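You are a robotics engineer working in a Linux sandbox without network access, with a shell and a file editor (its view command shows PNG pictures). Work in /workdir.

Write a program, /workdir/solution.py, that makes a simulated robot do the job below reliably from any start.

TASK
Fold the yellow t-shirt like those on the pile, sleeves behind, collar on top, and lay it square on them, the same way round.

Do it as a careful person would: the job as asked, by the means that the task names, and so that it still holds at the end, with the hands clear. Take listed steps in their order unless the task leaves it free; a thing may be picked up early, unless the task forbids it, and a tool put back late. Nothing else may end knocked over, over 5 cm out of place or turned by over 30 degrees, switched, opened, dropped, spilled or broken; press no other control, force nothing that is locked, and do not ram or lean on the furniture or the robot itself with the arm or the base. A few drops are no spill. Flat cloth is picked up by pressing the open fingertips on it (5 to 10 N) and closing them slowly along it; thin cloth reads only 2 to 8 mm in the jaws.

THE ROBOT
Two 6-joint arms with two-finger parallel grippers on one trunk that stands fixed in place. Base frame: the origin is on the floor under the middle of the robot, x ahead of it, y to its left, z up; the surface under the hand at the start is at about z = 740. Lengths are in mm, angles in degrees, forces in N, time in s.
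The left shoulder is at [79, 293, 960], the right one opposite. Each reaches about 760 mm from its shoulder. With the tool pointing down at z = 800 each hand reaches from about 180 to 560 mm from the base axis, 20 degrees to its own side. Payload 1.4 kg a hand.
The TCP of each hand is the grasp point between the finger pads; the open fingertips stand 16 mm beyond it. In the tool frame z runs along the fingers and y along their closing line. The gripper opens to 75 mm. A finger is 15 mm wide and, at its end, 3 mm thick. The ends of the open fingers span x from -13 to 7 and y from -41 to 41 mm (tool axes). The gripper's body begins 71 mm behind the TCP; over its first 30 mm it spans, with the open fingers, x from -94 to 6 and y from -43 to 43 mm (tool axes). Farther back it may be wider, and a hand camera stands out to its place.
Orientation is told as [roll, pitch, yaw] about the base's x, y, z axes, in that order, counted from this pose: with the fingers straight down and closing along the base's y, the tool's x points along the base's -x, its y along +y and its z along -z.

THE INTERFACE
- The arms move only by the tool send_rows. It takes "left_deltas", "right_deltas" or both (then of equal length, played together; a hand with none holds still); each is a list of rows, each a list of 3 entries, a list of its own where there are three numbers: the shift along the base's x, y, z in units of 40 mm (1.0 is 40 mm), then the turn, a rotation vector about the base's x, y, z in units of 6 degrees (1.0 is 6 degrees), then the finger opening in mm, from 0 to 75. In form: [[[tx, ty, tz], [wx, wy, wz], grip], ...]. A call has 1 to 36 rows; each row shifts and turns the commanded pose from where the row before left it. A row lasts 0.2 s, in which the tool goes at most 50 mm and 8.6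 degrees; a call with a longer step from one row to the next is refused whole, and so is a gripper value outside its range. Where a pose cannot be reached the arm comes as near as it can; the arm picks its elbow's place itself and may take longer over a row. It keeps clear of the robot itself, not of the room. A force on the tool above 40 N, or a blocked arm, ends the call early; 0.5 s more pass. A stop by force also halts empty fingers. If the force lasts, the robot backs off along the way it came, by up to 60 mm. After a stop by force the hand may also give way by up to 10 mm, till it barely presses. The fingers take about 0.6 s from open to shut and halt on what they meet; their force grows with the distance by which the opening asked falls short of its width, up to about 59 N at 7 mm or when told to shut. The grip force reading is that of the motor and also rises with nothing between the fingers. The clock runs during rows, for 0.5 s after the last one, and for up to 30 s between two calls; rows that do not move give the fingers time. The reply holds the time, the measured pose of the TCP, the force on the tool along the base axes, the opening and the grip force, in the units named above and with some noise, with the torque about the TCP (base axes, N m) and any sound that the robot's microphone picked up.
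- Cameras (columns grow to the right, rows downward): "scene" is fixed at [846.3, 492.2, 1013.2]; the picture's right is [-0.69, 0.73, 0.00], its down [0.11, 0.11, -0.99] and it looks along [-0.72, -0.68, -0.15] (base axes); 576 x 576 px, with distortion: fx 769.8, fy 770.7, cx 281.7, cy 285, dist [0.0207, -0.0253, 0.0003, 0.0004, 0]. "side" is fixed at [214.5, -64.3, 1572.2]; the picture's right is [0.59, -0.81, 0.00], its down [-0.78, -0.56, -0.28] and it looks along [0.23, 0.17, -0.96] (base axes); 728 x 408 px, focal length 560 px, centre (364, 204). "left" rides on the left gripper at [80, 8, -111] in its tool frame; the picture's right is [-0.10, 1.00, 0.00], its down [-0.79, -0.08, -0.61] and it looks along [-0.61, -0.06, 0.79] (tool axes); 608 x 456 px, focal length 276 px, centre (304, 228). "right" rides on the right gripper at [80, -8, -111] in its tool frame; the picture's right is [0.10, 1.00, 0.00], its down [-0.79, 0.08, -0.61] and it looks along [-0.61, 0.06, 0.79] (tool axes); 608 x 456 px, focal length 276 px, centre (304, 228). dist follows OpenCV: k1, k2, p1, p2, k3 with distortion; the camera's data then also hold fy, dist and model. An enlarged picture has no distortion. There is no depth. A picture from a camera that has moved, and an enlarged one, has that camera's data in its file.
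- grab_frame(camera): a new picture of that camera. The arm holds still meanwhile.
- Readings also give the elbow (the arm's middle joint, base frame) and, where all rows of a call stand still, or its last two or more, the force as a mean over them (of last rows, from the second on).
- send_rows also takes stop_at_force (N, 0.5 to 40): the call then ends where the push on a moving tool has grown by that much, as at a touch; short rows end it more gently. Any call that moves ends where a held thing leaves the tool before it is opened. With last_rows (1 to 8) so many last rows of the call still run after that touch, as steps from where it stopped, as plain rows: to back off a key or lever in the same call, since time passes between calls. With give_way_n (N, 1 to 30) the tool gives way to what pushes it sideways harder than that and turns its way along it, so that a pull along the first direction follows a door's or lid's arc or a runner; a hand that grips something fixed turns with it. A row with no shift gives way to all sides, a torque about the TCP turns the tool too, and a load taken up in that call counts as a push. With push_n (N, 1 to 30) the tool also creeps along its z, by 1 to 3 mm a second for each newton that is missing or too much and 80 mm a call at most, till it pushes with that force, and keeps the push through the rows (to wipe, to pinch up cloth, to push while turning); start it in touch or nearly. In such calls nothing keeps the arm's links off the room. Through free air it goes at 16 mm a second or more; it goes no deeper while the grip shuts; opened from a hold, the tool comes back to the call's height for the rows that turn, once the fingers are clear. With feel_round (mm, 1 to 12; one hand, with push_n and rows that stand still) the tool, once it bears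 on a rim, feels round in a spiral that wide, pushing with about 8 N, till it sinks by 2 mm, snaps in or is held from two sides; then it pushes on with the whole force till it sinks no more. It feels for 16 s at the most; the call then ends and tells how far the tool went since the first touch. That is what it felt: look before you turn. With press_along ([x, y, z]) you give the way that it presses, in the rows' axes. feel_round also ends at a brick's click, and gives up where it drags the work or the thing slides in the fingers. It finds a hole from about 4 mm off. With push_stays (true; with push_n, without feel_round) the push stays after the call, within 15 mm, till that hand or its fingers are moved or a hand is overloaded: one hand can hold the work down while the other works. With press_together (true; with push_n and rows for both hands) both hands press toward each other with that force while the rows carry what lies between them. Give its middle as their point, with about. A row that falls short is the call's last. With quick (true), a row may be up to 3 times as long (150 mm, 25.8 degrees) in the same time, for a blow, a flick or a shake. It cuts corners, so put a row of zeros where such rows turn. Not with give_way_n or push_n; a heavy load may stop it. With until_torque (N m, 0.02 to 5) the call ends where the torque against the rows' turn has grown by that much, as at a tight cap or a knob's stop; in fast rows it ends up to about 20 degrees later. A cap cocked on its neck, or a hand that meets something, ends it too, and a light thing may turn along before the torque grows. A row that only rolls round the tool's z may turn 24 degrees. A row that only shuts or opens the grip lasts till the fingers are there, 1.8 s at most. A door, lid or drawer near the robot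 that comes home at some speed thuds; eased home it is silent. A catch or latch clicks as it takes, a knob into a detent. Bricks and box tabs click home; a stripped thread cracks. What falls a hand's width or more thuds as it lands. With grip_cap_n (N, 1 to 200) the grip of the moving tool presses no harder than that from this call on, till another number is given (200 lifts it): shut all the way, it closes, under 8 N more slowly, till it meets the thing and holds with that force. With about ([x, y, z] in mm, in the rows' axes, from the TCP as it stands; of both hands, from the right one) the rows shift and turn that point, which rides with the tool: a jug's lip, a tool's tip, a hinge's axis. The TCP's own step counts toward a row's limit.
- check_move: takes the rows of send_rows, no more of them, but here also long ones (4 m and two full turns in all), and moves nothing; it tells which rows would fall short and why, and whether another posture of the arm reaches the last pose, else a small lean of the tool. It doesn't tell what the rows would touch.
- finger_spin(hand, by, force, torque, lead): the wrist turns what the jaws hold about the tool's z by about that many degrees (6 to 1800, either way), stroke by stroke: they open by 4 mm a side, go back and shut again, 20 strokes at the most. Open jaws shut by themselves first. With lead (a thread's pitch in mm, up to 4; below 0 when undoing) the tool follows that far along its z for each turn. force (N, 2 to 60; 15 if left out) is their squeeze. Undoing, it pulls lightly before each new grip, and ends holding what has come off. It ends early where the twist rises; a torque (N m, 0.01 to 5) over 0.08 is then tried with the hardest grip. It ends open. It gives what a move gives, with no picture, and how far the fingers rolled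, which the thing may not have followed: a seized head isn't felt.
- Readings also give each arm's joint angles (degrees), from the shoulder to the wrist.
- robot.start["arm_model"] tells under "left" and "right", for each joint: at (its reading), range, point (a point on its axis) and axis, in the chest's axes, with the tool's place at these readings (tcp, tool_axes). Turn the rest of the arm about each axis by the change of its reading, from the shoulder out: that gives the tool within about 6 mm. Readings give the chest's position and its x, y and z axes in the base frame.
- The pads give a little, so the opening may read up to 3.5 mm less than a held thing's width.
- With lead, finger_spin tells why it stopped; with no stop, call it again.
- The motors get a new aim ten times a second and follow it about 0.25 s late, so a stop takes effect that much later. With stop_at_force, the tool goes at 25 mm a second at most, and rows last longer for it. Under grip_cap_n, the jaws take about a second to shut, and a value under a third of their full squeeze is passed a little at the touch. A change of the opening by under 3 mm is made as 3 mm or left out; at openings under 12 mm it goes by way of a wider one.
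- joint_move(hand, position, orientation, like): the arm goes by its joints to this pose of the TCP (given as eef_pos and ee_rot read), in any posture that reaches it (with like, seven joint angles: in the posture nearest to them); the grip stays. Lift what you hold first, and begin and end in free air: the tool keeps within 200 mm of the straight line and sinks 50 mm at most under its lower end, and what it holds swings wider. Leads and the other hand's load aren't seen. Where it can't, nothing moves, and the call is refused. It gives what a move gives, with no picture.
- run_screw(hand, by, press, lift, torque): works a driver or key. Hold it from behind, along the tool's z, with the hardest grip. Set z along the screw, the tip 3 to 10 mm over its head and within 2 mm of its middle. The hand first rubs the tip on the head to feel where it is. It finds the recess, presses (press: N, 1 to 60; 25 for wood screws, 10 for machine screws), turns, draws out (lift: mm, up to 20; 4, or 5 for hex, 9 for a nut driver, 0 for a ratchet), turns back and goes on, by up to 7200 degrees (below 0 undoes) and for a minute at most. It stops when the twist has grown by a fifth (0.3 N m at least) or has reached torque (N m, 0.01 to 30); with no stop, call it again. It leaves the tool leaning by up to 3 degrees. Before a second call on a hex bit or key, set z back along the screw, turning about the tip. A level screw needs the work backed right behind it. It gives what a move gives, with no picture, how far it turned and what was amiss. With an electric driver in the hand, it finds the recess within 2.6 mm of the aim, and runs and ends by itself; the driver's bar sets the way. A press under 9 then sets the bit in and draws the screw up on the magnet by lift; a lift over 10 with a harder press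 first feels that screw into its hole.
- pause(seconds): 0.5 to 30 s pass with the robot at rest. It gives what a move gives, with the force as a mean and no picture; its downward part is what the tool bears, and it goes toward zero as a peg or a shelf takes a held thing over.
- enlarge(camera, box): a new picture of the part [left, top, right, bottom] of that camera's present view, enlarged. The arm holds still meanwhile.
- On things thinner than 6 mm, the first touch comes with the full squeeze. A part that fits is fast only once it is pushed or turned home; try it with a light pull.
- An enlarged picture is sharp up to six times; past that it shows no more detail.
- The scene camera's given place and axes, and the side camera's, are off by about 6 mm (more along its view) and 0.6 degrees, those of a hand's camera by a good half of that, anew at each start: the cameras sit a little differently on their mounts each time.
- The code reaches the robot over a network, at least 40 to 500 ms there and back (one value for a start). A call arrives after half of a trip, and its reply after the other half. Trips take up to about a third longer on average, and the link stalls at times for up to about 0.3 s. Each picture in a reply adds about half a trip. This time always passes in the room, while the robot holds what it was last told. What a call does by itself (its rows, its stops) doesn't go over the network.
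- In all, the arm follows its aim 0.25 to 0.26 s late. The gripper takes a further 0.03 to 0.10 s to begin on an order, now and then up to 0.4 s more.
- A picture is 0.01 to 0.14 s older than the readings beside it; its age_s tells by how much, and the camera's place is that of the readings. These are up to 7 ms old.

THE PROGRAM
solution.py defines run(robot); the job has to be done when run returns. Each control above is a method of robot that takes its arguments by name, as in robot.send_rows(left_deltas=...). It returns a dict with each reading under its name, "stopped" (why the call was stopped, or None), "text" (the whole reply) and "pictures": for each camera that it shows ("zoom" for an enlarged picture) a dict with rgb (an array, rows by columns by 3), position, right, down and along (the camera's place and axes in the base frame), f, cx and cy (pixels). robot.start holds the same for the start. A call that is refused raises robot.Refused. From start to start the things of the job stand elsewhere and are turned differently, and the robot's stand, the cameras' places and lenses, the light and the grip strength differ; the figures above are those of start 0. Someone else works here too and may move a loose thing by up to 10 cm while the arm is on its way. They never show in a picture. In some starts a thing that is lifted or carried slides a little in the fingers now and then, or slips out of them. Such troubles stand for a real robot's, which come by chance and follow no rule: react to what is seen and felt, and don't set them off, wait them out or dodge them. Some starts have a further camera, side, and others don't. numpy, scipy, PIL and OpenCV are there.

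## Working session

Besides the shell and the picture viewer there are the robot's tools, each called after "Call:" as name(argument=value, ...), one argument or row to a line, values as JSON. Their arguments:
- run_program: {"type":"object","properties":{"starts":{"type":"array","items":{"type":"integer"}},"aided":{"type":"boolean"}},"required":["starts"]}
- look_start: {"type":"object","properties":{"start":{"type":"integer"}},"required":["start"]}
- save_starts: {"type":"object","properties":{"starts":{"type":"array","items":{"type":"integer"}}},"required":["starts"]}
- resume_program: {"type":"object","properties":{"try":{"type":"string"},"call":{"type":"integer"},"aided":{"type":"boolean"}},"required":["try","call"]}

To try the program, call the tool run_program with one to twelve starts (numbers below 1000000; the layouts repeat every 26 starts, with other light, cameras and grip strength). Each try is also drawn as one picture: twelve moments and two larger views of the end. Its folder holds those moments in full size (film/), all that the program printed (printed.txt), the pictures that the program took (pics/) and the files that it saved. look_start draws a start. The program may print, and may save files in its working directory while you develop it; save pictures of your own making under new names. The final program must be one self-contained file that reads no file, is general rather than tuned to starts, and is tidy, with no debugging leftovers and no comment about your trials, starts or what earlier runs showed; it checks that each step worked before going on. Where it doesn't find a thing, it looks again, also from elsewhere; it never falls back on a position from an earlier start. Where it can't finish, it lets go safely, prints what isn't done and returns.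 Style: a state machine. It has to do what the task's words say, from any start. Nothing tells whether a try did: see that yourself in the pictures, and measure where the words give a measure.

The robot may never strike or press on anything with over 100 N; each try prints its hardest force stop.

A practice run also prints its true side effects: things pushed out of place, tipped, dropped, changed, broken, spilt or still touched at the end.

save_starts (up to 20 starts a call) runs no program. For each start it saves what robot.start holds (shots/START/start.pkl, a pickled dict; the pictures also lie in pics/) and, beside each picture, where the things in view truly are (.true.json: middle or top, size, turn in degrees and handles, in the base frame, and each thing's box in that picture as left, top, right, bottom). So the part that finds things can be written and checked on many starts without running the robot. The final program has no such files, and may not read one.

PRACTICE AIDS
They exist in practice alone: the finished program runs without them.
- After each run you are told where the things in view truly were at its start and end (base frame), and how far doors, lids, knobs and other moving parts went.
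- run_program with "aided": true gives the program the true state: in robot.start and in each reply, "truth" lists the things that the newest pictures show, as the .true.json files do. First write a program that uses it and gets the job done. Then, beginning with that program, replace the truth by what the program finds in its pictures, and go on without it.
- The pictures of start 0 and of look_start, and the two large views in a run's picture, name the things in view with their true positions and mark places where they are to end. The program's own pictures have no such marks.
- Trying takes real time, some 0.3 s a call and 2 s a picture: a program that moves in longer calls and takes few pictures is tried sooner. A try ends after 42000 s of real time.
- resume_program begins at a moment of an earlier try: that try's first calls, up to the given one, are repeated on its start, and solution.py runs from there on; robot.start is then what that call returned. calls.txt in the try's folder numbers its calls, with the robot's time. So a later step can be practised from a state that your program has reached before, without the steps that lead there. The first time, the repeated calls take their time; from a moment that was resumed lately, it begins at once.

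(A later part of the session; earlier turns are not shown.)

View /workdir/dev/v.jpg

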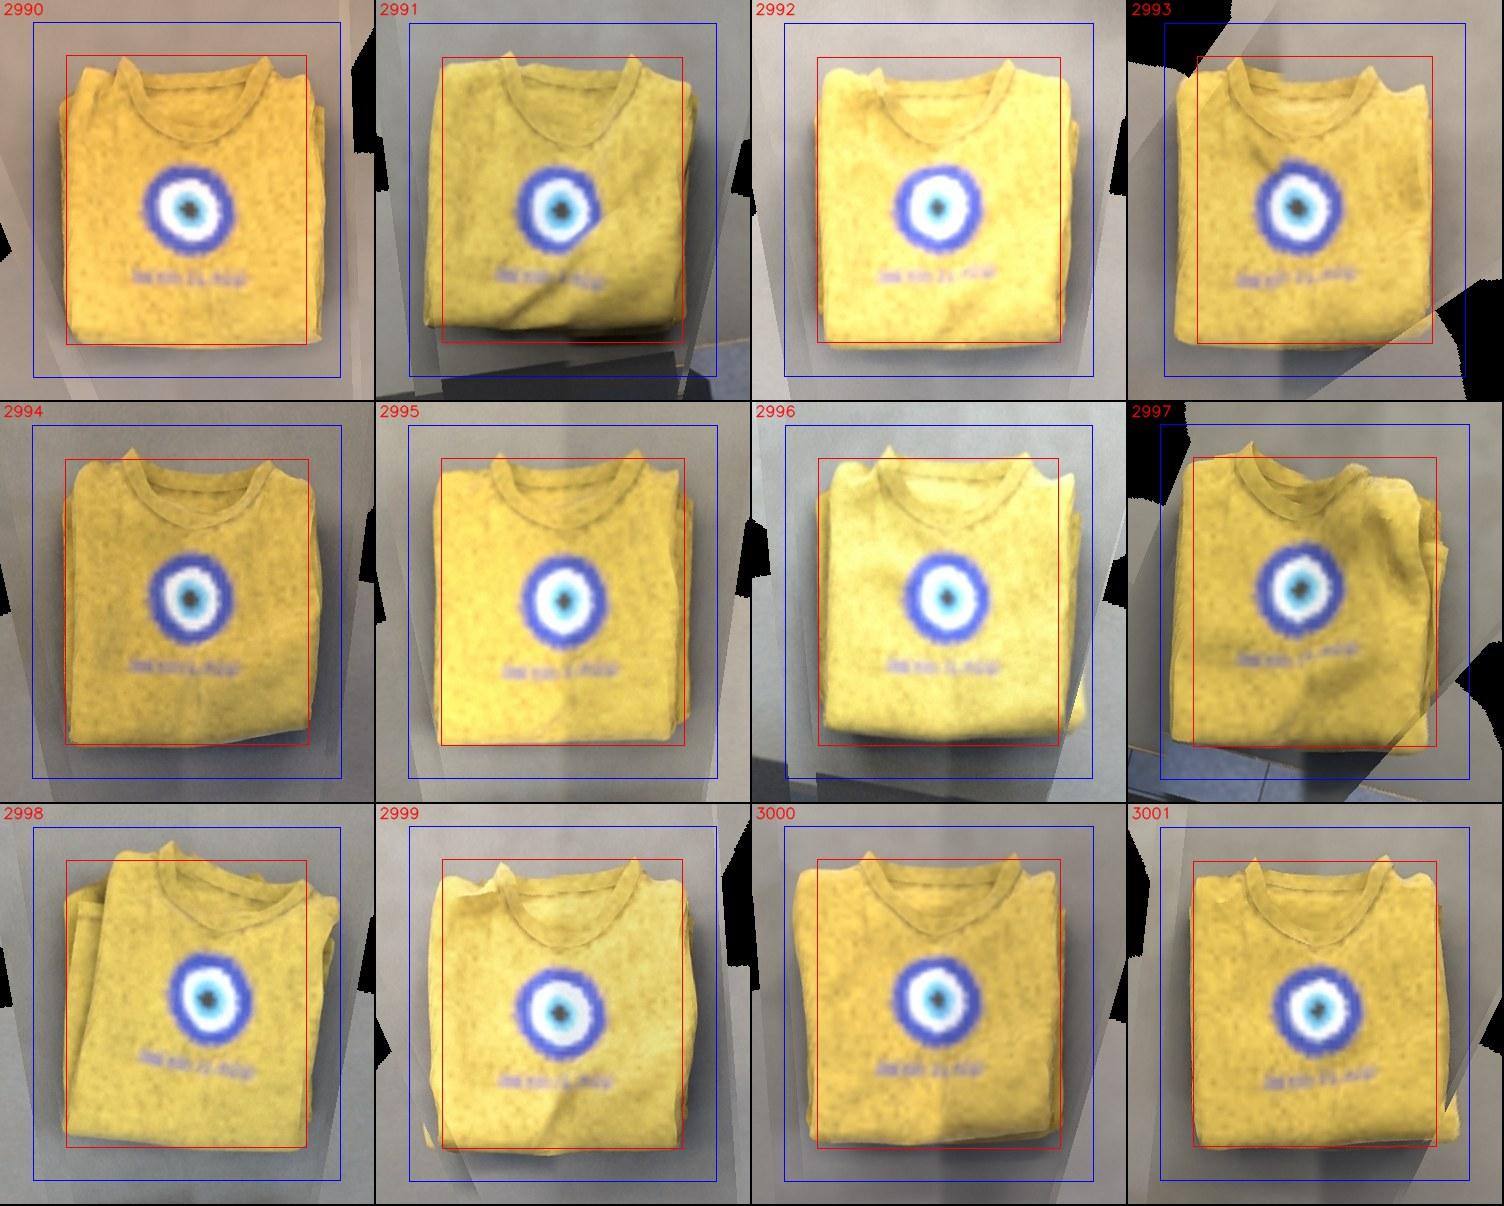

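```bash
cd /workdir && cat dev/stages.py; ls dev; python3 dev/stages.py 067:2997 067:2998 065:3006; ls runs/067_start2998 runs/067_start2998/pics runs/067_start2998/film
```

```text
"""stages.py RUN:START ...: every look at the strip and the package of clean runs"""
import sys,json; sys.path.insert(0,'/workdir/dev')
from sheet import *
from multiprocessing import Pool
def setup(d):
    n=d.split('start')[1]; st=pickle.load(open('/workdir/shots/%s/start.pkl'%n,'rb')); rig=Rig(FakeRobot(st)); mount={}
    for a in rig.arms:
        v=View(rig,a,st['pictures'][a.name]); mount[a]=v.mount_place,v.mount_axes
    def load(p):
        a=getattr(rig,p[:-4].split('_')[-1]); j=json.load(open(p[:-4]+'.json')); j['rgb']=cv2.imread(p)[...,::-1].copy()
        tool=Rotation.from_matrix(np.array([j['right'],j['down'],j['along']]).T@mount[a][1].T).as_matrix(); tcp=np.array(j['position'])-tool@mount[a][0]
        e=a.errors; a.errors=np.zeros(15); q=a.solve(Pose(tcp+tool@TIP,tool,0),a.zero,margin=-3); a.errors=e; a.q=q
        return a,j
    P=[p for p in sorted(glob.glob(d+'/pics/*.png')) if '/000_' not in p]
    def pairs(ps):
        V=[]
        for k in range(0,len(ps),2):
            L=[load(p) for p in ps[k:k+2]]; V+=[View(rig,a,j) for a,j in L]
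        return V
    V=pairs(P[:10]); balance(V); fit_shirt(V,match_pattern(Plan(V))[0],PATTERN,True)
    def get(ps):
        rig.left.q=rig.left.solve(rig.rest(rig.left),rig.left.zero); return [View(rig,*load(p)) for p in ps]
    return P,pairs,get
def above(V,f,z,cell=1.2,U=140,W=135):
    us=np.arange(U,-U,-cell); vs=np.arange(W,-W,-cell); Q=f.point(*np.meshgrid(us,vs,indexing='ij'),z); im=tot=0
    for v in V:
        px=v.project(Q); w=(sample(v.clear,px)>.99)*np.exp(-np.abs(f.local(v.place)[1]-vs)[None]/4-abs(f.local(v.place)[0])/8)
        im=im+w[...,None]*sample(v.rgb,px); tot=tot+w
    return np.ascontiguousarray((im/np.maximum(tot,1e-200)[...,None]).astype(np.uint8)[...,::-1])
def one(spec):
    d=dirs(spec[:3],[spec[4:]])[0]; P,pairs,get=setup(d); last=max(k for k,p in enumerate(P) if 'left' in p)
    z=lambda p:json.load(open(p[:-4]+'.json'))['position'][2]
    high=[k for k in range(last) if 'left' in P[k] and z(P[k])>1000][-1]
    ims=[label(top(pairs(P[high-2:high+2]),Frame(205,5,0),((0,520),(-140,140)),748,2.23),spec[4:])]
    R=[p for p in P[last+2:] if z(p)>1010]
    for k in range(0,len(R),4):
        V=get(R[k:k+4]); aims=[(v.place,v.rays([304,120])/np.linalg.norm(v.rays([304,120]))) for v in V]
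        c=np.mean([p+r*(775-p[2])/r[2] for p,r in aims],0); m=find_print(V,c); m=c if m is None else m
        if 790<m[2]<815 and k+4<len(R): continue
        pk=measure_folded(V,m,PACKAGE if m[2]<790 else 805)
        ims.append(label(above(V,Frame(*pk.middle()[:2],pk.frame.angle),764 if m[2]<790 else 825),'%.0fx%.0f'%(pk.length,pk.width)))
    return ims
if __name__=='__main__':
    cv2.imwrite('/workdir/dev/v.jpg',grid(Pool(4).map(one,sys.argv[1:])),[cv2.IMWRITE_JPEG_QUALITY,88])
__pycache__
build.sh
camfit.py
clean.py
cmp.py
collar_stats.py
conf.py
crop.py
dbg.py
dry.py
dry_old.py
e1.py
e10.py
e11.py
e2.py
e3.py
e4.py
e5.py
e6.py
e7.py
e8.py
e9.py
ed.py
ends.py
ends2.py
fin.py
fric.py
gf.pkl
globfit.py
hm.py
hook.py
kin.py
last.sh
lens.py
lib.py
m_right.jpg
m_scene.jpg
m_side.jpg
meas.py
mont.py
obs.py
pic.py
piles.pkl
relief.py
rep.sh
shear.py
sheet.py
show.py
snaps.py
solution_052.py
solution_055.py
solution_065.py
src_043
src_045
src_051
src_052
src_055
src_065
src_old
src_old2
src_old3
src_old4
src_old5
src_old6
src_old7
src_old8
stages.py
stiff.py
sum.sh
survey.py
t10.py
t11.py
t12.py
t13.py
t14.py
t15.py
t16.py
t17.py
t18.py
t19.py
t20.py
t21.py
t22.py
t23.py
t24.py
t25.py
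t26.py
t27.py
t28.py
t29.py
t3.py
t30.py
t31.py
t32.py
t33.py
t34.py
t35.py
t36.py
t37.py
t38.py
t39.py
t4.py
t40.py
t41.py
t42.py
t43.py
t44.py
t45.py
t5.py
t6.py
t7.py
t8.py
t9.py
t_cal.py
t_mask.py
t_pile.py
t_pile2.py
t_reach.py
t_stereo.py
tpl.py
tplfit.py
v.jpg
v0.py
v1.py
v10.py
v2.jpg
v2.py
v3.py
v4.py
v5.py
v6.py
v7.py
v8.py
v9.py
widths.py
x1.py
x2.py
x3.py
x4.py
x_parts.py
x_resume.py
x_slide.py
runs/067_start2998:
calls.txt
film
film.png
pics
printed.txt
solution.py

runs/067_start2998/film:
00_0s.png
01_18s.png
02_48s.png
03_64s.png
04_89s.png
05_108s.png
06_142s.png
07_170s.png
08_212s.png
09_248s.png
10_312s.png
11_355s.png

runs/067_start2998/pics:
000_left.json
000_left.png
000_right.json
000_right.png
000_scene.json
000_scene.png
000_side.json
000_side.png
004_left.json
004_left.png
005_right.json
005_right.png
010_left.json
010_left.png
011_right.json
011_right.png
016_left.json
016_left.png
017_right.json
017_right.png
021_left.json
021_left.png
023_right.json
023_right.png
027_left.json
027_left.png
028_right.json
028_right.png
036_right.json
036_right.png
040_right.json
040_right.png
045_right.json
045_right.png
049_right.json
049_right.png
070_left.json
070_left.png
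072_right.json
072_right.png
076_left.json
076_left.png
077_right.json
077_right.png
083_left.json
083_left.png
098_right.json
098_right.png
115_left.json
115_left.png
116_right.json
116_right.png
120_left.json
120_left.png
121_right.json
121_right.png
127_right.json
127_right.png
141_left.json
141_left.png
157_left.json
157_left.png
158_right.json
158_right.png
163_left.json
163_left.png
164_right.json
164_right.png
178_left.json
178_left.png
179_right.json
179_right.png
184_left.json
184_left.png
185_right.json
185_right.png
189_left.json
189_left.png
190_right.json
190_right.png
204_left.json
204_left.png
205_right.json
205_right.png
216_right.json
216_right.png
220_right.json
220_right.png
225_right.json
225_right.png
229_right.json
229_right.png
234_right.json
234_right.png
245_right.json
245_right.png
249_right.json
249_right.png
254_right.json
254_right.png
258_right.json
258_right.png
262_right.json
262_right.png
266_right.json
266_right.png
271_right.json
271_right.png
275_right.json
275_right.png
279_right.json
279_right.png
298_right.json
298_right.png
302_right.json
302_right.png
307_right.json
307_right.png
311_right.json
311_right.png
```

```bash
cd /workdir && sed -n 420,900p solution.py | head -c 29900
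```

```text
def yellowness(rgb):
    """Green over blue: unlike red, it also tells overexposed cloth from a table in warm light."""
    image = cv2.GaussianBlur(rgb, (0, 0), 0.8).astype(np.float32)
    return (image[..., 1] - image[..., 2]) / (image.max(2) + 25)


def sample(image, pixels, outside=0.0):
    pixels = np.asarray(pixels, np.float32) - 0.5
    return cv2.remap(image, pixels[..., 0], pixels[..., 1], cv2.INTER_LINEAR, borderValue=outside)


class View:
    """A picture from a hand's camera, with its place corrected by the arm's calibration."""

    def __init__(self, rig, arm, picture):
        self.arm, self.q, self.rgb = arm, arm.q.copy(), picture["rgb"]
        self.focal, self.centre = picture["f"], np.array([picture["cx"], picture["cy"]])
        tcp, tool, _, _ = arm.chain(self.q)
        self.mount_place = tool.T @ (np.array(picture["position"]) - tcp)
        self.mount_axes = tool.T @ np.array([picture["right"], picture["down"], picture["along"]]).T
        self.yellow = yellowness(self.rgb)
        self.locate()
        self.clear = self.unhidden(rig.other(arm))

    def placed(self, errors):
        tcp, tool, _, _ = self.arm.true_chain(self.q, errors)
        return tcp + tool @ (self.mount_place + errors[9:12]), tool @ from_rotvec(errors[6:9]) @ self.mount_axes

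    def locate(self):
        self.place, self.axes = self.placed(self.arm.errors)

    def project(self, points, placed=None):
        place, axes = placed or (self.place, self.axes)
        local = (points - place) @ axes
        return self.centre + self.focal * local[..., :2] / np.maximum(local[..., 2:], 1.0)

    def rays(self, pixels):
        flat = (np.asarray(pixels, float) - self.centre) / self.focal
        return np.concatenate([flat, np.ones_like(flat[..., :1])], -1) @ self.axes.T

    def cloth(self, pixels):
        """How much a grid of pixels looks like cloth: 0 is the bare table and 1 the shirt."""
        bare, cloth = self.arm.tones
        return (sample(self.yellow, pixels) - bare) / (cloth - bare)

    def sees(self, points):
        return (sample(self.clear, self.project(points)) > 0.99) & ((points - self.place) @ self.axes[:, 2] > 30)

    def shows(self, points):
        """For a grid of points: where the picture shows cloth, and where it shows something else."""
        seen, cloth = self.sees(points), self.cloth(self.project(points)) > IS_CLOTH
        return seen & cloth, seen & ~cloth

    def unhidden(self, other):
        """1 where neither the camera's own shut hand nor the other arm is in the way."""
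        clear = np.ones(self.yellow.shape, np.uint8)
        cv2.fillPoly(clear, [HAND_MASK], 0)
        tcp, tool, joints, _ = other.true_chain(other.q)
        body = tcp + tool @ (-44, 0, -85)
        limbs = [(tcp + tool @ TIP, body, 14, 66), (body, joints[4], 66, 50), (joints[4], joints[3], 50, 50),
                 (body, tcp + tool @ (85, 0, -111), 22, 28), (joints[3], joints[2], 48, 52)]
        rays = self.rays(np.stack(np.meshgrid(np.arange(2, clear.shape[1], 4), np.arange(2, clear.shape[0], 4)), -1))
        rays /= np.linalg.norm(rays, axis=-1, keepdims=True)
        free = np.ones(rays.shape[:2], bool)
        for start, end, first, last in limbs:
            for t in np.linspace(0, 1, 9):
                offset = start + t * (end - start) - self.place
                free &= offset @ offset - np.maximum(rays @ offset, 0) ** 2 > (first + t * (last - first)) ** 2
        return clear * cv2.resize(free.astype(np.float32), clear.shape[::-1], interpolation=cv2.INTER_NEAREST)

    def edges(self, points, normals, reach):
        """Where the cloth ends near the points, along their outward normals.

        Gives the indices of the points with a clear edge, the edges' pixels and their normals."""
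        pixels = self.project(points)
        along = self.project(points + np.cross(UP, normals)) - pixels
        along /= np.linalg.norm(along, axis=1)[:, None] + 1e-9
        across = np.c_[-along[:, 1], along[:, 0]]
        scale = ((self.project(points + normals) - pixels) * across).sum(1)
        across *= np.sign(scale)[:, None]
        width = np.clip(np.abs(scale) * reach, 2, 60)
        steps = np.arange(-int(width.max()) - 3, int(width.max()) + 3.1, 0.5)
        lines = pixels[:, None] + across[:, None] * steps[None, :, None]
        cloth, clear = self.cloth(lines), sample(self.clear, lines)
        drop = (cloth[:, :-12] - cloth[:, 12:]) * (np.minimum(clear[:, :-12], clear[:, 12:]) > 0.99)
        drop *= np.abs(steps[6:-6]) <= width[:, None]
        best = drop.argmax(1)
        found = np.flatnonzero((drop.max(1) > 0.5) & ((points - self.place) @ self.axes[:, 2] > 30))
        offsets = []
        for i in found:
            ramp = cloth[i, best[i]:best[i] + 13]
            middle = (ramp[0] + ramp[-1]) / 2
            k = np.argmax(ramp < middle)
            offsets.append(steps[best[i] + k - 1] + 0.5 * (ramp[k - 1] - middle) / (ramp[k - 1] - ramp[k]))
        return found, pixels[found] + across[found] * np.array(offsets)[:, None], across[found]


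def balance(views):
    """Find how yellow the bare table and the cloth are to each camera, from its views of the work area."""
    points = Frame(0, 0, 0).point(*np.meshgrid(np.arange(200, 720, 5), np.arange(-500, 501, 5)), CLOTH)
    for arm in {view.arm for view in views}:
        tones = np.concatenate([sample(view.yellow, view.project(points))[view.sees(points)]
                                for view in views if view.arm is arm])
        split = np.percentile(tones, (5, 95)).mean()
        bare = np.median(tones[tones <= split])
        arm.tones = bare, max(np.median(tones[tones >= split]), bare + 0.15)


class Plan:
    """The views merged into one picture of a level plane, seen from above."""
    CELL, X0, Y0, SHAPE = 2.5, 80.0, -820.0, (340, 580)

    def __init__(self, views, z=CLOTH):
        rows, columns = np.indices(self.SHAPE)
        self.points = np.stack([self.X0 + rows * self.CELL, self.Y0 + columns * self.CELL, np.full(self.SHAPE, z)], -1)
        total, cloth = np.zeros(self.SHAPE), np.zeros(self.SHAPE)
        for view in views:
            pixels, offset = view.project(self.points), self.points - view.place
            weight = sample(view.clear, pixels) * (offset @ view.axes[:, 2] > 30)
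            weight = weight * (offset[..., 2] ** 2 / (offset ** 2).sum(-1)) ** 2
            total += weight
            cloth += weight * np.clip(2.5 * (view.cloth(pixels) - IS_CLOTH) + 0.5, 0, 1)
        self.seen = total > 0.01
        self.cloth = cloth / np.maximum(total, 1e-6) * self.seen


def outline(pattern):
    """The closed outline of a shirt, in its own (u, v)."""
    return np.r_[pattern, pattern[::-1] * (1, -1)]


def outline_samples(pattern):
    """Points along the shirt's straight edges and their outward normals, in (u, v)."""
    def edges(corners):
        return list(zip(corners, np.roll(corners, -1, 0)))
    points, normals = [], []
    for (a, b), (nominal_a, nominal_b) in zip(edges(outline(pattern)), edges(outline(PATTERN))):
        length = np.linalg.norm(nominal_b - nominal_a)
        if min(nominal_a[0], nominal_b[0]) < PATTERN[-1, 0]:
            t = np.arange(7, length - 6, 7) / length
            points.append(a + t[:, None] * (b - a))
            normals.append(np.tile((b - a)[::-1] * (-1, 1) / np.linalg.norm(b - a), (len(t), 1)))
    return np.concatenate(points), np.concatenate(normals)


def match_pattern(plan):
    """The frame in which a flat shirt best covers the cloth seen, and how well (1 is exact)."""
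    signed = cv2.resize(((2 * plan.cloth - 1) * plan.seen).astype(np.float32), None, fx=0.5, fy=0.5,
                        interpolation=cv2.INTER_AREA)
    cell, half, best = 2 * plan.CELL, 80, (-np.inf, None)
    for angle in range(-180, 180, 4):
        corners = Frame(0, 0, angle).point(*(outline(PATTERN) - (220, 0)).T)
        body = np.zeros((2 * half + 1, 2 * half + 1), np.uint8)
        cv2.fillPoly(body, [np.round(corners[:, 1::-1] / cell + half).astype(np.int32)], 1)
        kernel = 2.0 * body - cv2.dilate(body, np.ones((13, 13), np.uint8))
        score = cv2.filter2D(signed, -1, kernel.astype(np.float32), borderType=cv2.BORDER_CONSTANT)
        row, column = np.unravel_index(score.argmax(), score.shape)
        if score[row, column] / np.abs(kernel).sum() > best[0]:
            middle = np.array([plan.X0 + row * cell, plan.Y0 + column * cell]) - 220 * heading(angle)[:2]
            best = score[row, column] / np.abs(kernel).sum(), Frame(*middle, angle)
    return best[1], best[0]


def fit_shirt(views, frame, pattern, calibrate):
    """Fit the flat shirt's frame to the views; with calibrate, also its pattern and the arms' errors.

    Gives the frame, the pattern and the share of the outline that was found where it should be."""
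    arms = list(dict.fromkeys(view.arm for view in views)) if calibrate else []
    state = np.r_[frame.origin[:2], frame.angle, np.zeros(11 * calibrate), *[arm.errors for arm in arms]]
    spread = np.r_[np.full(11 * calibrate, 1.5), np.tile(ERROR_SPREAD, len(arms))]

    def unpack(state):
        shape = PATTERN + np.r_[0, state[3:14]].reshape(-1, 2) if calibrate else pattern
        errors = {arm: state[14 + 15 * k:29 + 15 * k] for k, arm in enumerate(arms)}
        return Frame(*state[:3]), shape, errors

    def misses(state, matches):
        frame, shape, errors = unpack(state)
        points = frame.point(*outline_samples(shape)[0].T, CLOTH)
        parts = [((view.project(points[found], view.placed(errors[view.arm]) if calibrate else None) - pixels)
                  * across).sum(1) for view, (found, pixels, across) in zip(views, matches)]
        return np.concatenate(parts)

    for reach in (50, 35, 20, 10, 6) if calibrate else (25, 12, 6):
        frame, shape, _ = unpack(state)
        points, normals = outline_samples(shape)
        matches = [view.edges(frame.point(*points.T, CLOTH), frame.point(*normals.T, 0) - frame.origin, reach)
                   for view in views]
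        if sum(len(found) for found, _, _ in matches) < 20:
            return frame, shape, 0.0
        for _ in range(2):
            miss = misses(state, matches)
            jacobian = np.array([(misses(state + 0.01 * unit, matches) - miss) / 0.01 for unit in np.eye(len(state))]).T
            weight = 0.25 / (1 + (miss / (0.25 * reach)) ** 2)
            prior = np.r_[0.01, 0.01, 0.25, spread ** -2.0]
            state = state - np.linalg.solve(jacobian.T @ (jacobian * weight[:, None]) + np.diag(prior),
                                            jacobian.T @ (weight * miss) + prior * np.r_[0, 0, 0, state[3:]])
        for arm, errors in unpack(state)[2].items():
            arm.errors = errors
        for view in views:
            view.locate()
    frame, shape, _ = unpack(state)
    agreeing = np.concatenate([found for found, _, _ in matches])[np.abs(misses(state, matches)) < 3]
    return frame, shape, len(set(agreeing.tolist())) / len(points)


class Patch:
    """The footprint of a piece of cloth in a frame: what no view shows to be bare."""
    CELL = 2.0

    def __init__(self, views, frame, inside, z=CLOTH, span=((-100, 540), (-320, 320))):
        self.frame = frame
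        self.us, self.vs = (np.arange(low, high + 1, self.CELL) for low, high in span)
        self.points = frame.point(*np.meshgrid(self.us, self.vs, indexing="ij"), z)
        cloth, bare = np.any([view.shows(self.points) for view in views], 0)
        solid = cv2.morphologyEx((cloth & ~bare).astype(np.uint8), cv2.MORPH_OPEN, np.ones((3, 3), np.uint8))
        seed = (inside[1] - self.vs[0]) / self.CELL, (inside[0] - self.us[0]) / self.CELL
        contours = [c for c in cv2.findContours(solid, cv2.RETR_EXTERNAL, cv2.CHAIN_APPROX_NONE)[0]
                    if cv2.contourArea(c) > 1500]
        if not contours:
            raise Trouble("the shirt is not where it should be")
        contour = max(contours, key=lambda c: cv2.pointPolygonTest(c, seed, True))
        self.mask = cv2.drawContours(np.zeros_like(solid), [contour], 0, 1, -1).astype(bool)

    def missing(self, view):
        """The share of the footprint's rim that a later view finds bare. Print and glare amid cloth do not count."""
        depth = self.CELL * cv2.distanceTransform(self.mask.astype(np.uint8), cv2.DIST_L2, 3)
        cloth, other = view.shows(self.points * (1, 1, 0) + CLOTH * UP)
        rim, covered = (depth > 12) & (depth < 26) & (cloth | other), (cloth & self.mask).astype(np.uint8)
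        if covered.any():
            cv2.fillConvexPoly(covered, cv2.convexHull(cv2.findNonZero(covered)), 1)
        return (rim & (covered == 0)).sum() / max(rim.sum(), 1)

    def sides(self, first, last):
        """Rows of u, right edge and left edge, for u from first to last."""
        rows = np.flatnonzero((self.us >= first) & (self.us <= last) & self.mask.any(1))
        mask = self.mask[rows]
        return np.c_[self.us[rows], self.vs[mask.argmax(1)] - 1, self.vs[::-1][mask[:, ::-1].argmax(1)] + 1]

    def ends(self, first, last):
        """Rows of v, near edge and far edge, for v from first to last."""
        columns = np.flatnonzero((self.vs >= first) & (self.vs <= last) & self.mask.any(0))
        mask = self.mask[:, columns]
        return np.c_[self.vs[columns], self.us[mask.argmax(0)] - 1, self.us[::-1][mask[::-1].argmax(0)] + 1]

    def box(self):
        """The middle of the smallest rectangle round the footprint, and the heading of one of its sides."""
        rows, columns = np.nonzero(self.mask)
        middle, _, angle = cv2.minAreaRect(np.float32(np.c_[self.us[rows], self.vs[columns]]))
        return self.frame.point(*middle), self.frame.angle + angle

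    def collar(self):
        """The far end taken as a collar: u of its tips, and its likeness.

        The likeness is by how much a collar fits the end better than a straight edge does."""
        def misfit(v, end):
            line = np.polyfit(v, end, 1)
            return np.abs(end - np.polyval(line, v)).mean(), line[1]
        far = np.median(self.ends(-np.inf, np.inf)[:, 2])
        middle = np.median(self.sides(far - 90, far - 40)[:, 1:].mean(1))
        fits = []
        for centre in middle + np.arange(-25, 26):
            v, _, end = self.ends(centre - 74, centre + 74).T
            if len(v) > 60:
                miss, tips = misfit(v - centre, end - np.interp(np.abs(v - centre), *COLLAR_LINE.T))
                fits.append((miss, tips, misfit(v - centre, end)[0] - miss))
        return min(fits)[1:] if fits else (far, -np.inf)


class Folded:
    """A shirt folded to an oblong. Its frame is at the middle of the near end and heads for the far one."""

    def __init__(self, views, middle, angle, z, half_length=200):
        span = (-half_length, half_length), (-220, 220)
        for _ in range(2):
            patch = Patch(views, Frame(*middle[:2], angle), (0, 0), z, span)
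            near, far = np.median(patch.ends(-np.inf, np.inf)[:, 1:], 0)
            if far - near < 110:
                raise Trouble("the shirt does not look folded")
            u, right, left = patch.sides(near + 20, far - 35).T
            slope, offset = np.polyfit(u, (right + left) / 2, 1)
            v, end, _ = patch.ends(offset + slope * near - 60, offset + slope * near + 60).T
            share = 150.0 ** 2 / (150.0 ** 2 + (far - near) ** 2)       # a short oblong also goes by its end
            middle = patch.frame.point((near + far) / 2, offset + slope * (near + far) / 2)
            angle += np.degrees(np.arctan((1 - share) * slope - share * np.polyfit(v, end, 1)[0]))
        self.frame = Frame(*(middle + (np.median(end) - (near + far) / 2) * heading(angle))[:2], wrap(angle))
        self.patch = Patch(views, self.frame, (100, 0), z, ((-60, 2 * half_length), span[1]))
        self.length, self.likeness = self.patch.collar()
        self.width = float(np.median(left - right))

    def middle(self):
        return self.frame.point(self.length / 2, 0)


def lower_length(views, frame):
    """From the hem to the fold, while a strip is being laid over itself.

    Each hand sees its own side. Glare can only shorten a measure, so the longer one counts for more."""
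    us, lengths = np.arange(-50.0, 320.0), []
    for view in views:
        cloth, _ = view.shows(frame.point(*np.meshgrid(us, view.arm.side * np.arange(10, 71, 4)), PACKAGE))
        cloth = cv2.morphologyEx(cloth.astype(np.uint8), cv2.MORPH_OPEN, np.ones((1, 9), np.uint8))
        lengths.append(np.median(us[::-1][cloth[:, ::-1].argmax(1)]) - np.median(us[cloth.argmax(1)]))
    return max(np.mean(lengths), max(lengths) - 5)


def sight_print(view, near):
    """The direction in which a view shows the round blue print of a shirt's front near a point, or None."""
    def grown(cells):
        return cv2.dilate(disc, np.ones((2 * cells + 1,) * 2, np.uint8))
    steps = np.arange(-150, 151, 1.5)
    points = Frame(*near[:2], 0).point(*np.meshgrid(steps, steps, indexing="ij"), near[2])
    seen, cloth = view.sees(points), view.cloth(view.project(points))
    blue = seen & (cloth < -0.4)
    for contour in cv2.findContours(blue.astype(np.uint8), cv2.RETR_LIST, cv2.CHAIN_APPROX_NONE)[0]:
        disc = cv2.drawContours(np.zeros(blue.shape, np.uint8), [cv2.convexHull(contour)], 0, 1, -1)
        if not 800 < disc.sum() < 4000:
            continue
        if seen[grown(4) > disc].mean() > 0.97 and (cloth[grown(9) > grown(5)] > IS_CLOTH).mean() > 0.7:
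            ray = points[disc > 0].mean(0) - view.place
            return ray / np.linalg.norm(ray)
    return None


def find_print(views, near):
    """Where the print near a point is; None unless two views show all of it."""
    sights = [(view.place, sight_print(view, near)) for view in views]
    sights = [(place, np.eye(3) - np.outer(ray, ray)) for place, ray in sights if ray is not None]
    if len(sights) < 2:
        return None
    return np.linalg.solve(sum(across for _, across in sights), sum(across @ place for place, across in sights))


def find_pile(views):
    """About where the pile is, from the cloth round its print; None if no view shows it."""
    plan = Plan(views, TABLE + 55)
    radius = np.hypot(*(np.indices((61, 61)) - 30)) * plan.CELL
    ring, disc = (np.float32(part) / part.sum() for part in ((radius > 42) & (radius < 72), radius < 26))
    score = np.minimum(cv2.filter2D(np.float32(plan.cloth), -1, ring),
                       cv2.filter2D(np.float32(plan.seen * (1 - plan.cloth)), -1, disc))
    return plan.points[np.unravel_index(score.argmax(), score.shape)] if score.max() > 0.78 else None


def measure_folded(views, near, z, expected=None):
    """The folded shirt near a point. Its collar tells its heading; one that is expected is favoured."""
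    def merit(folded):
        surprise = 0 if expected is None else abs(wrap(folded.frame.angle - expected))
        return folded.likeness + (folded.length - folded.width - surprise) / 30
    middle, angle = Patch(views, Frame(*near[:2], 0), (0, 0), z, ((-200, 200),) * 2).box()
    return max((Folded(views, middle, angle + quarter, z) for quarter in (0, 90, 180, 270)), key=merit)


# ---------------------------------------------------------------- looking

def shoot(rig, arms):
    """A view by each of the arms. A picture is older than its readings, so the soft joints first come to rest."""
    rig.take(rig.robot.pause(seconds=0.5))
    return [View(rig, arm, rig.robot.grab_frame(camera=arm.name)["pictures"][arm.name]) for arm in arms]


def look(rig, *stations):
    views = []
    for station in stations:
        rig.travel(station)
        views += shoot(rig, station)
    return views


def mirrored(rig, tip, yaw=0.0, pitch=0.0, middle=0.0):
    """A pose for the left hand and its mirror image for the right, fingers shut."""
    return {arm: Pose((tip[0], middle + arm.side * tip[1], tip[2]), attitude(0, pitch, arm.side * yaw), 0)
            for arm in rig.arms}


def vantage(arm, target, yaw, distance):
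    """A pose whose camera has the target in the part of its picture that the fingers leave free."""
    across = heading(bearing(target - arm.points[0]) + 90)
    for lean in sorted(range(-20, 55, 5), key=abs):
        axes = turn(across, -lean) @ attitude(0, 0, yaw)
        camera = target - distance * (turn(axes[:, 1], -20) @ axes[:, 2])
        pose = Pose(camera - axes @ CAMERA, axes, 0)
        if arm.solve(pose, arm.zero, margin=6) is not None:
            return pose
    raise Trouble(f"the {arm.name} camera cannot be brought over {np.round(target)}")


def look_across(rig, middle):
    """Views of cloth in front of the robot, by both hands from its two sides."""
    x, y = np.clip(middle[:2], (340, -60), (445, 60))
    return look(rig, *[mirrored(rig, (x + step, 115, 935), -90, -18, y) for step in (-35, 35)])


def look_round(rig, arm, middle):
    """Views of a folded shirt by one hand, from above its two sides."""
    out = bearing(middle - arm.points[0])
    first = 1 if wrap(bearing(-arm.goal.axes[:, 0]) - out) > 0 else -1
    stations = [{arm: vantage(arm, middle + step * heading(out), out + 80 * side, 330)}
                for side, step in ((first, -35), (first, 35), (-first, 35), (-first, -35))]
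    other = rig.other(arm)
    if np.linalg.norm(other.goal.tip - rig.rest(other).tip) > 20:
        rig.travel({other: rig.rest(other), **stations[0]})
    return look(rig, *stations)


def doubt(rig, patch):
    """Ask for a new look at a shirt that seems to have moved, unless such a look has found it at this very place."""
    middle = patch.points[patch.mask].mean(0)
    if rig.doubted is None or np.linalg.norm(middle - rig.doubted) > 10:
        rig.doubted = middle
        raise Trouble("the shirt does not seem to be where it was")


def confirm(rig, arms, patch):
    """From just above the shirt, make sure that it still lies where it was measured. Gives the views."""
    views = shoot(rig, arms)
    if any(patch.missing(view) > 0.18 for view in views):
        doubt(rig, patch)
    return views


# ---------------------------------------------------------------- handling cloth

FRONT = 204.0                                   # a low camera nearer than this meets the robot's mount
HOLDS = np.array([(45, 125), (45, -125), (365, 135), (365, -135)])      # places to press on a flat shirt
HEM_CORNER, SLEEVE_END = (4, 171), (301, 239)   # where a flat shirt's side is pinched
BOTH_PLIES = 1.25                               # the jaws' least opening on a shirt's front and back together
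HEM_ROLLS = (25, 45)                            # the hand rolls the hem over, from the pinch to laying it down
ARC_STEPS, ARC_LOOK = 22, 17                    # the steps of the collar's arc, and those up to a look at the fold
BEND = 10                                       # the length of cloth that the round of the collar's fold takes up
TAUT, ROLL_ON = 20, 6                           # the pull that lays the collar flat, and how far it rolls the fold on
COLLAR_WIPE = 25                                # how far the fingers stroke the shoulders as they let go
JAWS, BEFORE, UNDER = 50, 22, 15                # scooping an edge: the opening, the finger's way outside and under it
ALL_PLIES = (6.0, 5.5, 4.5)                     # the jaws' least opening on a folded shirt, try by try
BALANCE = 0.49                                  # the share of its length at which a folded shirt hangs level
# The hand's way over the pile, as (distance short of the place, height above the pile, lean of the tool).
ONTO_PILE = ((201, 25, 35), (131, 55, 25), (94, 88, 18), (56, 120, 12), (27, 88, 12), (3, 53, 14), (-14, 22, 18))


def touch(rig, poses, force):
    """Set the fingertips down on the poses from above and press with the force."""
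    rig.go({arm: pose.but(22 * UP) for arm, pose in poses.items()})
    rig.settle(poses)
    rig.follow({arm: [pose.but(height * UP) for height in (18, 13, 9, 5, 2)]
                + [pose.but(press=share * force) for share in (0.2, 0.5, 0.8, 1)] for arm, pose in poses.items()})
    for _ in range(4):
        rise = {arm: arm.pose().tip[2] - arm.goal.tip[2] for arm in poses}
        off = [arm for arm in poses if abs(rise[arm]) > 1.5]
        if not off:
            return
        rig.follow({arm: [arm.goal.but(rise[arm] * UP)] for arm in off})


def press_along(rig, paths, force):
    """From above the paths' beginnings: press on the cloth, move it along them and lift off."""
    touch(rig, {arm: path[0] for arm, path in paths.items()}, force)
    rig.follow({arm: [pose.but((arm.goal.tip[2] - path[0].tip[2]) * UP, press=force) for pose in path[1:]]
                for arm, path in paths.items()})
    rig.carry({arm: [arm.goal.but(height * UP, press=0) for height in (0, 8, 25, 55)] for arm in paths})


def hold_pairs(start, end):
    """Pairs of holds for sliding a flat shirt, those first that pull the cloth rather than push it."""
    grid = np.stack(np.meshgrid(np.arange(10, 440, 20.0), np.arange(-250, 251, 20.0)), -1).reshape(-1, 2)
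    cloth = grid[[cv2.pointPolygonTest(np.float32(outline(PATTERN)), point, False) > 0 for point in grid.tolist()]]
    drag = start.local(end.point(*cloth.T)) - cloth
    drag /= np.linalg.norm(drag, axis=1)[:, None] + 1e-6
    centre = cloth.mean(0)
    load = np.r_[drag.mean(0), ((cloth - centre) * drag[:, ::-1]).mean(0) @ (1, -1)]

    def pushing(pair):
        a, b = pair - centre
        forces = np.linalg.lstsq([[1, 0, 1, 0], [0, 1, 0, 1], [-a[1], a[0], -b[1], b[0]]], load, rcond=None)[0]
        apart = (a - b) / np.linalg.norm(a - b)
        return min(sum(1.3 * np.linalg.norm(force) - force @ arm / np.linalg.norm(arm)
                       for force, arm in ((forces[:2] + t * apart, a), (forces[2:] - t * apart, b)))
                   for t in np.linspace(-0.5, 1, 16))
    return sorted(HOLDS[[(0, 1), (2, 3), (2, 1), (0, 3), (2, 0), (1, 3)]], key=pushing)


def slide(rig, start, end, pairs):
    """Slide the shirt from one frame to another, each hand pressing on it, with the first pair in reach."""
```

View /workdir/dev/v.jpg

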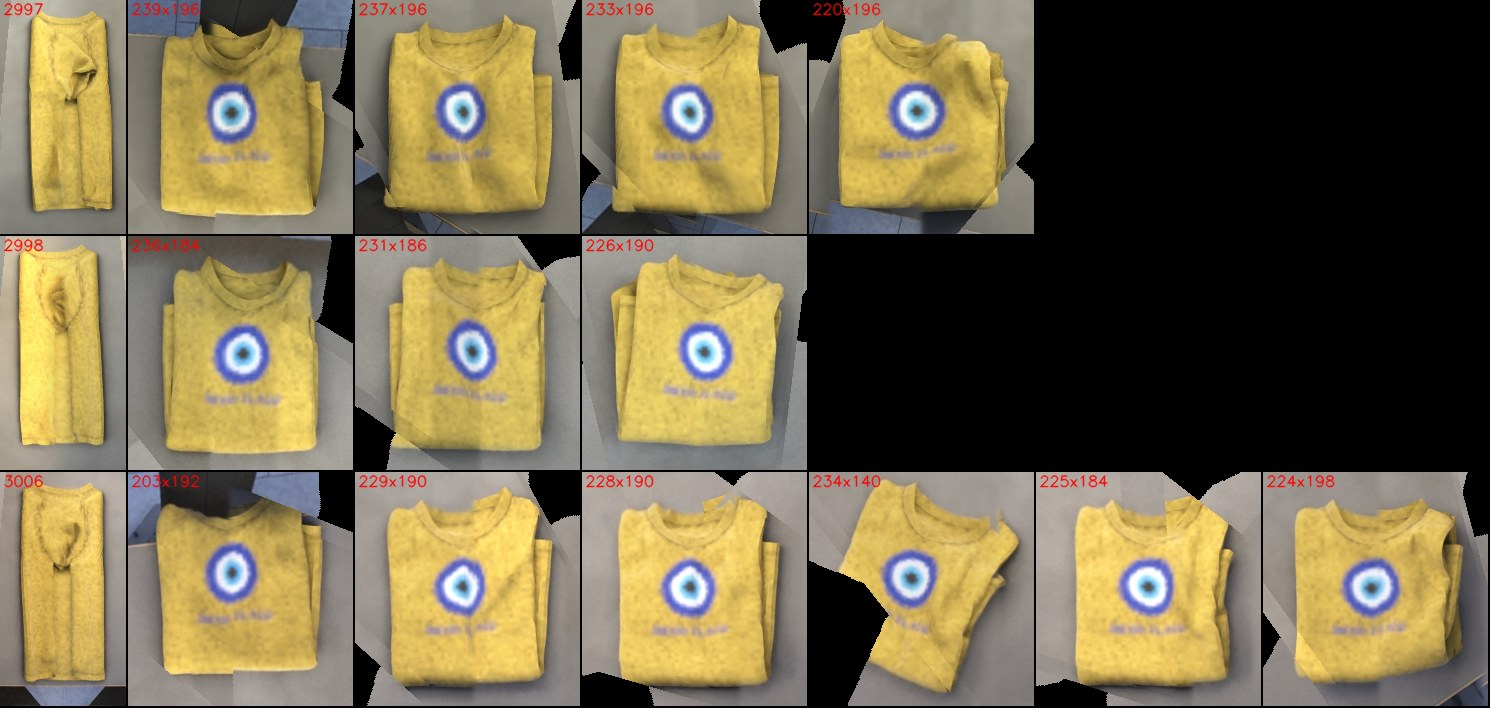

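```bash
cd /workdir && cat dev/sheet.py; cat dev/build.sh; echo ----; head -50 dev/shear.py; echo ---; head -40 dev/collar_stats.py; echo ---; sed -n 160,200p runs/067_start2998/calls.txt | cut -c1-200; cat runs/067_start2998/pics/204_left.json
```

```text
"""contact sheet: sheet.py RUN kind[,kind] [starts...] ; one column per start, one row per picked look"""
import sys,re,ast; sys.path.insert(0,'/workdir/dev')
from lib import *
exec(open('/workdir/dev/relief.py').read())
def truths(d):
    out={}
    for l in open(d+'/out.txt'):
        if l.startswith('TRUTH') and not l.startswith('TRUTH trace'): out[l.split()[1]]=ast.literal_eval(l[l.index('{'):])
    return out
def top(V,f,span,z,cell=1.25,power=12,one=None):
    us=np.arange(span[0][1],span[0][0],-cell); vs=np.arange(span[1][1],span[1][0],-cell)
    P=f.point(*np.meshgrid(us,vs,indexing='ij'),z); im=0; tot=0
    for v in (V if one is None else [V[one]]):
        px,o=v.project(P),P-v.place
        w=(sample(v.clear,px)>.99)*(o@v.axes[:,2]>30)*(o[...,2]**2/(o**2).sum(-1))**power
        im=im+w[...,None]*sample(v.rgb,px); tot=tot+w
    return np.ascontiguousarray((im/np.maximum(tot,1e-30)[...,None]).astype(np.uint8)[...,::-1])
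def label(im,t): cv2.putText(im,t,(3,14),0,0.5,(0,0,255),1,cv2.LINE_AA); return im
def grid(rows):
    h=[max(i.shape[0] for i in r) for r in rows]; W=max(sum(i.shape[1]+2 for i in r) for r in rows); out=np.zeros((sum(h)+2*len(h),W,3),np.uint8); y=0
    for r,hh in zip(rows,h):
        x=0
        for i in r: out[y:y+i.shape[0],x:x+i.shape[1]]=i; x+=i.shape[1]+2
        y+=hh+2
    return out
def dirs(run,starts=()): return sorted([d for d in glob.glob('/workdir/runs/%s_*'%run) if not starts or d.split('start')[1] in starts],key=lambda d:int(d.split('start')[1]))
def looks(d,kind): return sorted(glob.glob(d+'/v_??_%s.pkl'%kind))
if __name__=='__main__':
    rows=[]
    for spec in sys.argv[2].split(','):
        kind,i=spec.split(':'); row=[]
        for d in dirs(sys.argv[1],sys.argv[3:]):
            L=looks(d,kind)
            try: p=L[int(i)]
            except IndexError: continue
            rig,V=load_views(p); n=d.split('start')[1]
            if kind in('check_side','check_strip','check_flat'):
                x0=250 if kind!='check_strip' else 205
                t=truths(d).get(os.path.basename(p)[2:-4]); y=t['neck'][1] if t else 10
                im=top(V,Frame(x0,y/2+5,0),((0,500),(-135,135)),748,1.9)
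            else:
                t=truths(d)[os.path.basename(p)[2:-4]]; c=np.array(t['centre'] if kind!='inspect' else t['pile'][0]); z=765 if kind!='inspect' else 825
                a=0 if kind!='inspect' else t['pile'][1]+90
                im=top(V,Frame(*c[:2],a),((-150,150),(-140,140)),z,1.6)
            row.append(label(im,n+' '+os.path.basename(p)[2:4]))
        rows.append(row)
    cv2.imwrite('/workdir/dev/v.jpg',grid(rows),[cv2.IMWRITE_JPEG_QUALITY,88])
#!/bin/bash
# usage: build.sh [variant files]  -> /workdir/solution.py ; without arguments the clean program
cd /workdir
if [ $# -gt 0 ]; then cat src/[a-y]_*.py dev/hook.py "$@" > ${TARGET:-solution.py}; else cat src/[a-y]_*.py > ${TARGET:-solution.py}; fi
python3 -m py_compile ${TARGET:-solution.py}
----
import sys,re,glob,numpy as np
for d in sorted(glob.glob('/workdir/runs/%s_*'%sys.argv[1])):
    R={}
    for l in open(d+'/out.txt'):
        if l.startswith('REP'): R.setdefault(l.split()[1],[]).append(np.array(re.findall(r'-?\d+',l),float))
    if 'final' not in R: continue
    f=lambda x:(x[[1,3,5,7,9]]-x[11]).astype(int)
    print(d[-4:],'first',f(R['package'][0]),'pack',f(R['package'][-1]),*[ '%s %s'%(k,f(R[k][-1])-f(R['package'][-1])) for k in ('held','final') if k in R],'c-pile',R['final'][-1][10:12]-R['final'][-1][13:15])
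---
import sys,re,ast; sys.path.insert(0,'/workdir/dev')
from lib import *
for run in sys.argv[1:]:
  for d in sorted(glob.glob('/workdir/runs/%s_*'%run),key=lambda d:int(d.split('start')[1])):
    L=open(d+'/out.txt').read().split('\n')
    k=[i for i,l in enumerate(L) if l.startswith('STATE fold_collar')]
    if not k: continue
    k=k[0]; T=lambda l: ast.literal_eval(l[l.index('{'):])
    b=T([l for l in L[:k] if l.startswith('TRUTH')][-1]); A=[l for l in L[k:] if l.startswith('TRUTH') and 'trace' not in l]
    if not A: continue
    a=T(A[0]); s=[l for l in L[:k] if l.startswith('STRIP')][-1]; n=[float(x) for x in re.findall(r'-?[\d.]+',s)]
    f=Frame(*(np.array([n[0],n[1],0])-n[3]/2*heading(n[2]))[:2],n[2]); loc=lambda p: f.local(np.array(p,float)).round().astype(int).tolist()
    pin=[re.findall(r'[\d.]+',l) for l in L[k:] if l.startswith('PINCH')][:1]
    pk=[l for l in L[k:] if l.startswith('PACKAGE')][:1]
    print(d.split('start')[1],'W%d'%n[4],'a%.0f'%n[2],*pin,'hem',loc(np.mean(b['c'][:2],0)),'neck',loc(b['neck']),'slv',*loc(b['c'][2:]),'-> hem',loc(np.mean(a['c'][:2],0)),'neck',loc(a['neck']),int(a['neck'][2]-740),'slv',*loc(a['c'][2:]),int(a['top']-740),pk[0][pk[0].index('L '):] if pk else '')
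---
160 191.4 s check_move
161 194.1 s send_rows
162 195.4 s pause
163 195.6 s grab_frame
164 195.9 s grab_frame
165 197.0 s send_rows
166 198.0 s send_rows
167 199.2 s send_rows
168 200.3 s send_rows
169 202.8 s send_rows
170 203.8 s send_rows
171 204.7 s send_rows
172 207.1 s send_rows
173 207.3 s check_move
174 211.9 s send_rows
175 213.1 s pause
176 213.3 s grab_frame
177 213.7 s grab_frame
178 214.1 s check_move
179 214.4 s check_move
180 216.3 s send_rows
181 219.3 s send_rows
182 219.6 s check_move
183 223.1 s send_rows
184 223.3 s check_move
185 224.5 s send_rows
186 225.7 s pause
187 225.9 s grab_frame
188 226.3 s check_move
189 227.4 s send_rows
190 228.6 s pause
191 228.8 s grab_frame
192 229.2 s check_move
193 235.2 s send_rows
194 236.4 s pause
195 236.6 s grab_frame
196 236.9 s check_move
197 238.1 s send_rows
198 239.3 s pause
199 239.5 s grab_frame
200 240.1 s check_move
{"position": [313.1, 189.1, 891.5], "right": [0.9607, 0.2391, 0.1407], "down": [-0.0513, -0.3452, 0.9371], "along": [0.2726, -0.9076, -0.3194], "f": 275.5, "cx": 304.0, "cy": 228.0, "age_s": 0.042}
```

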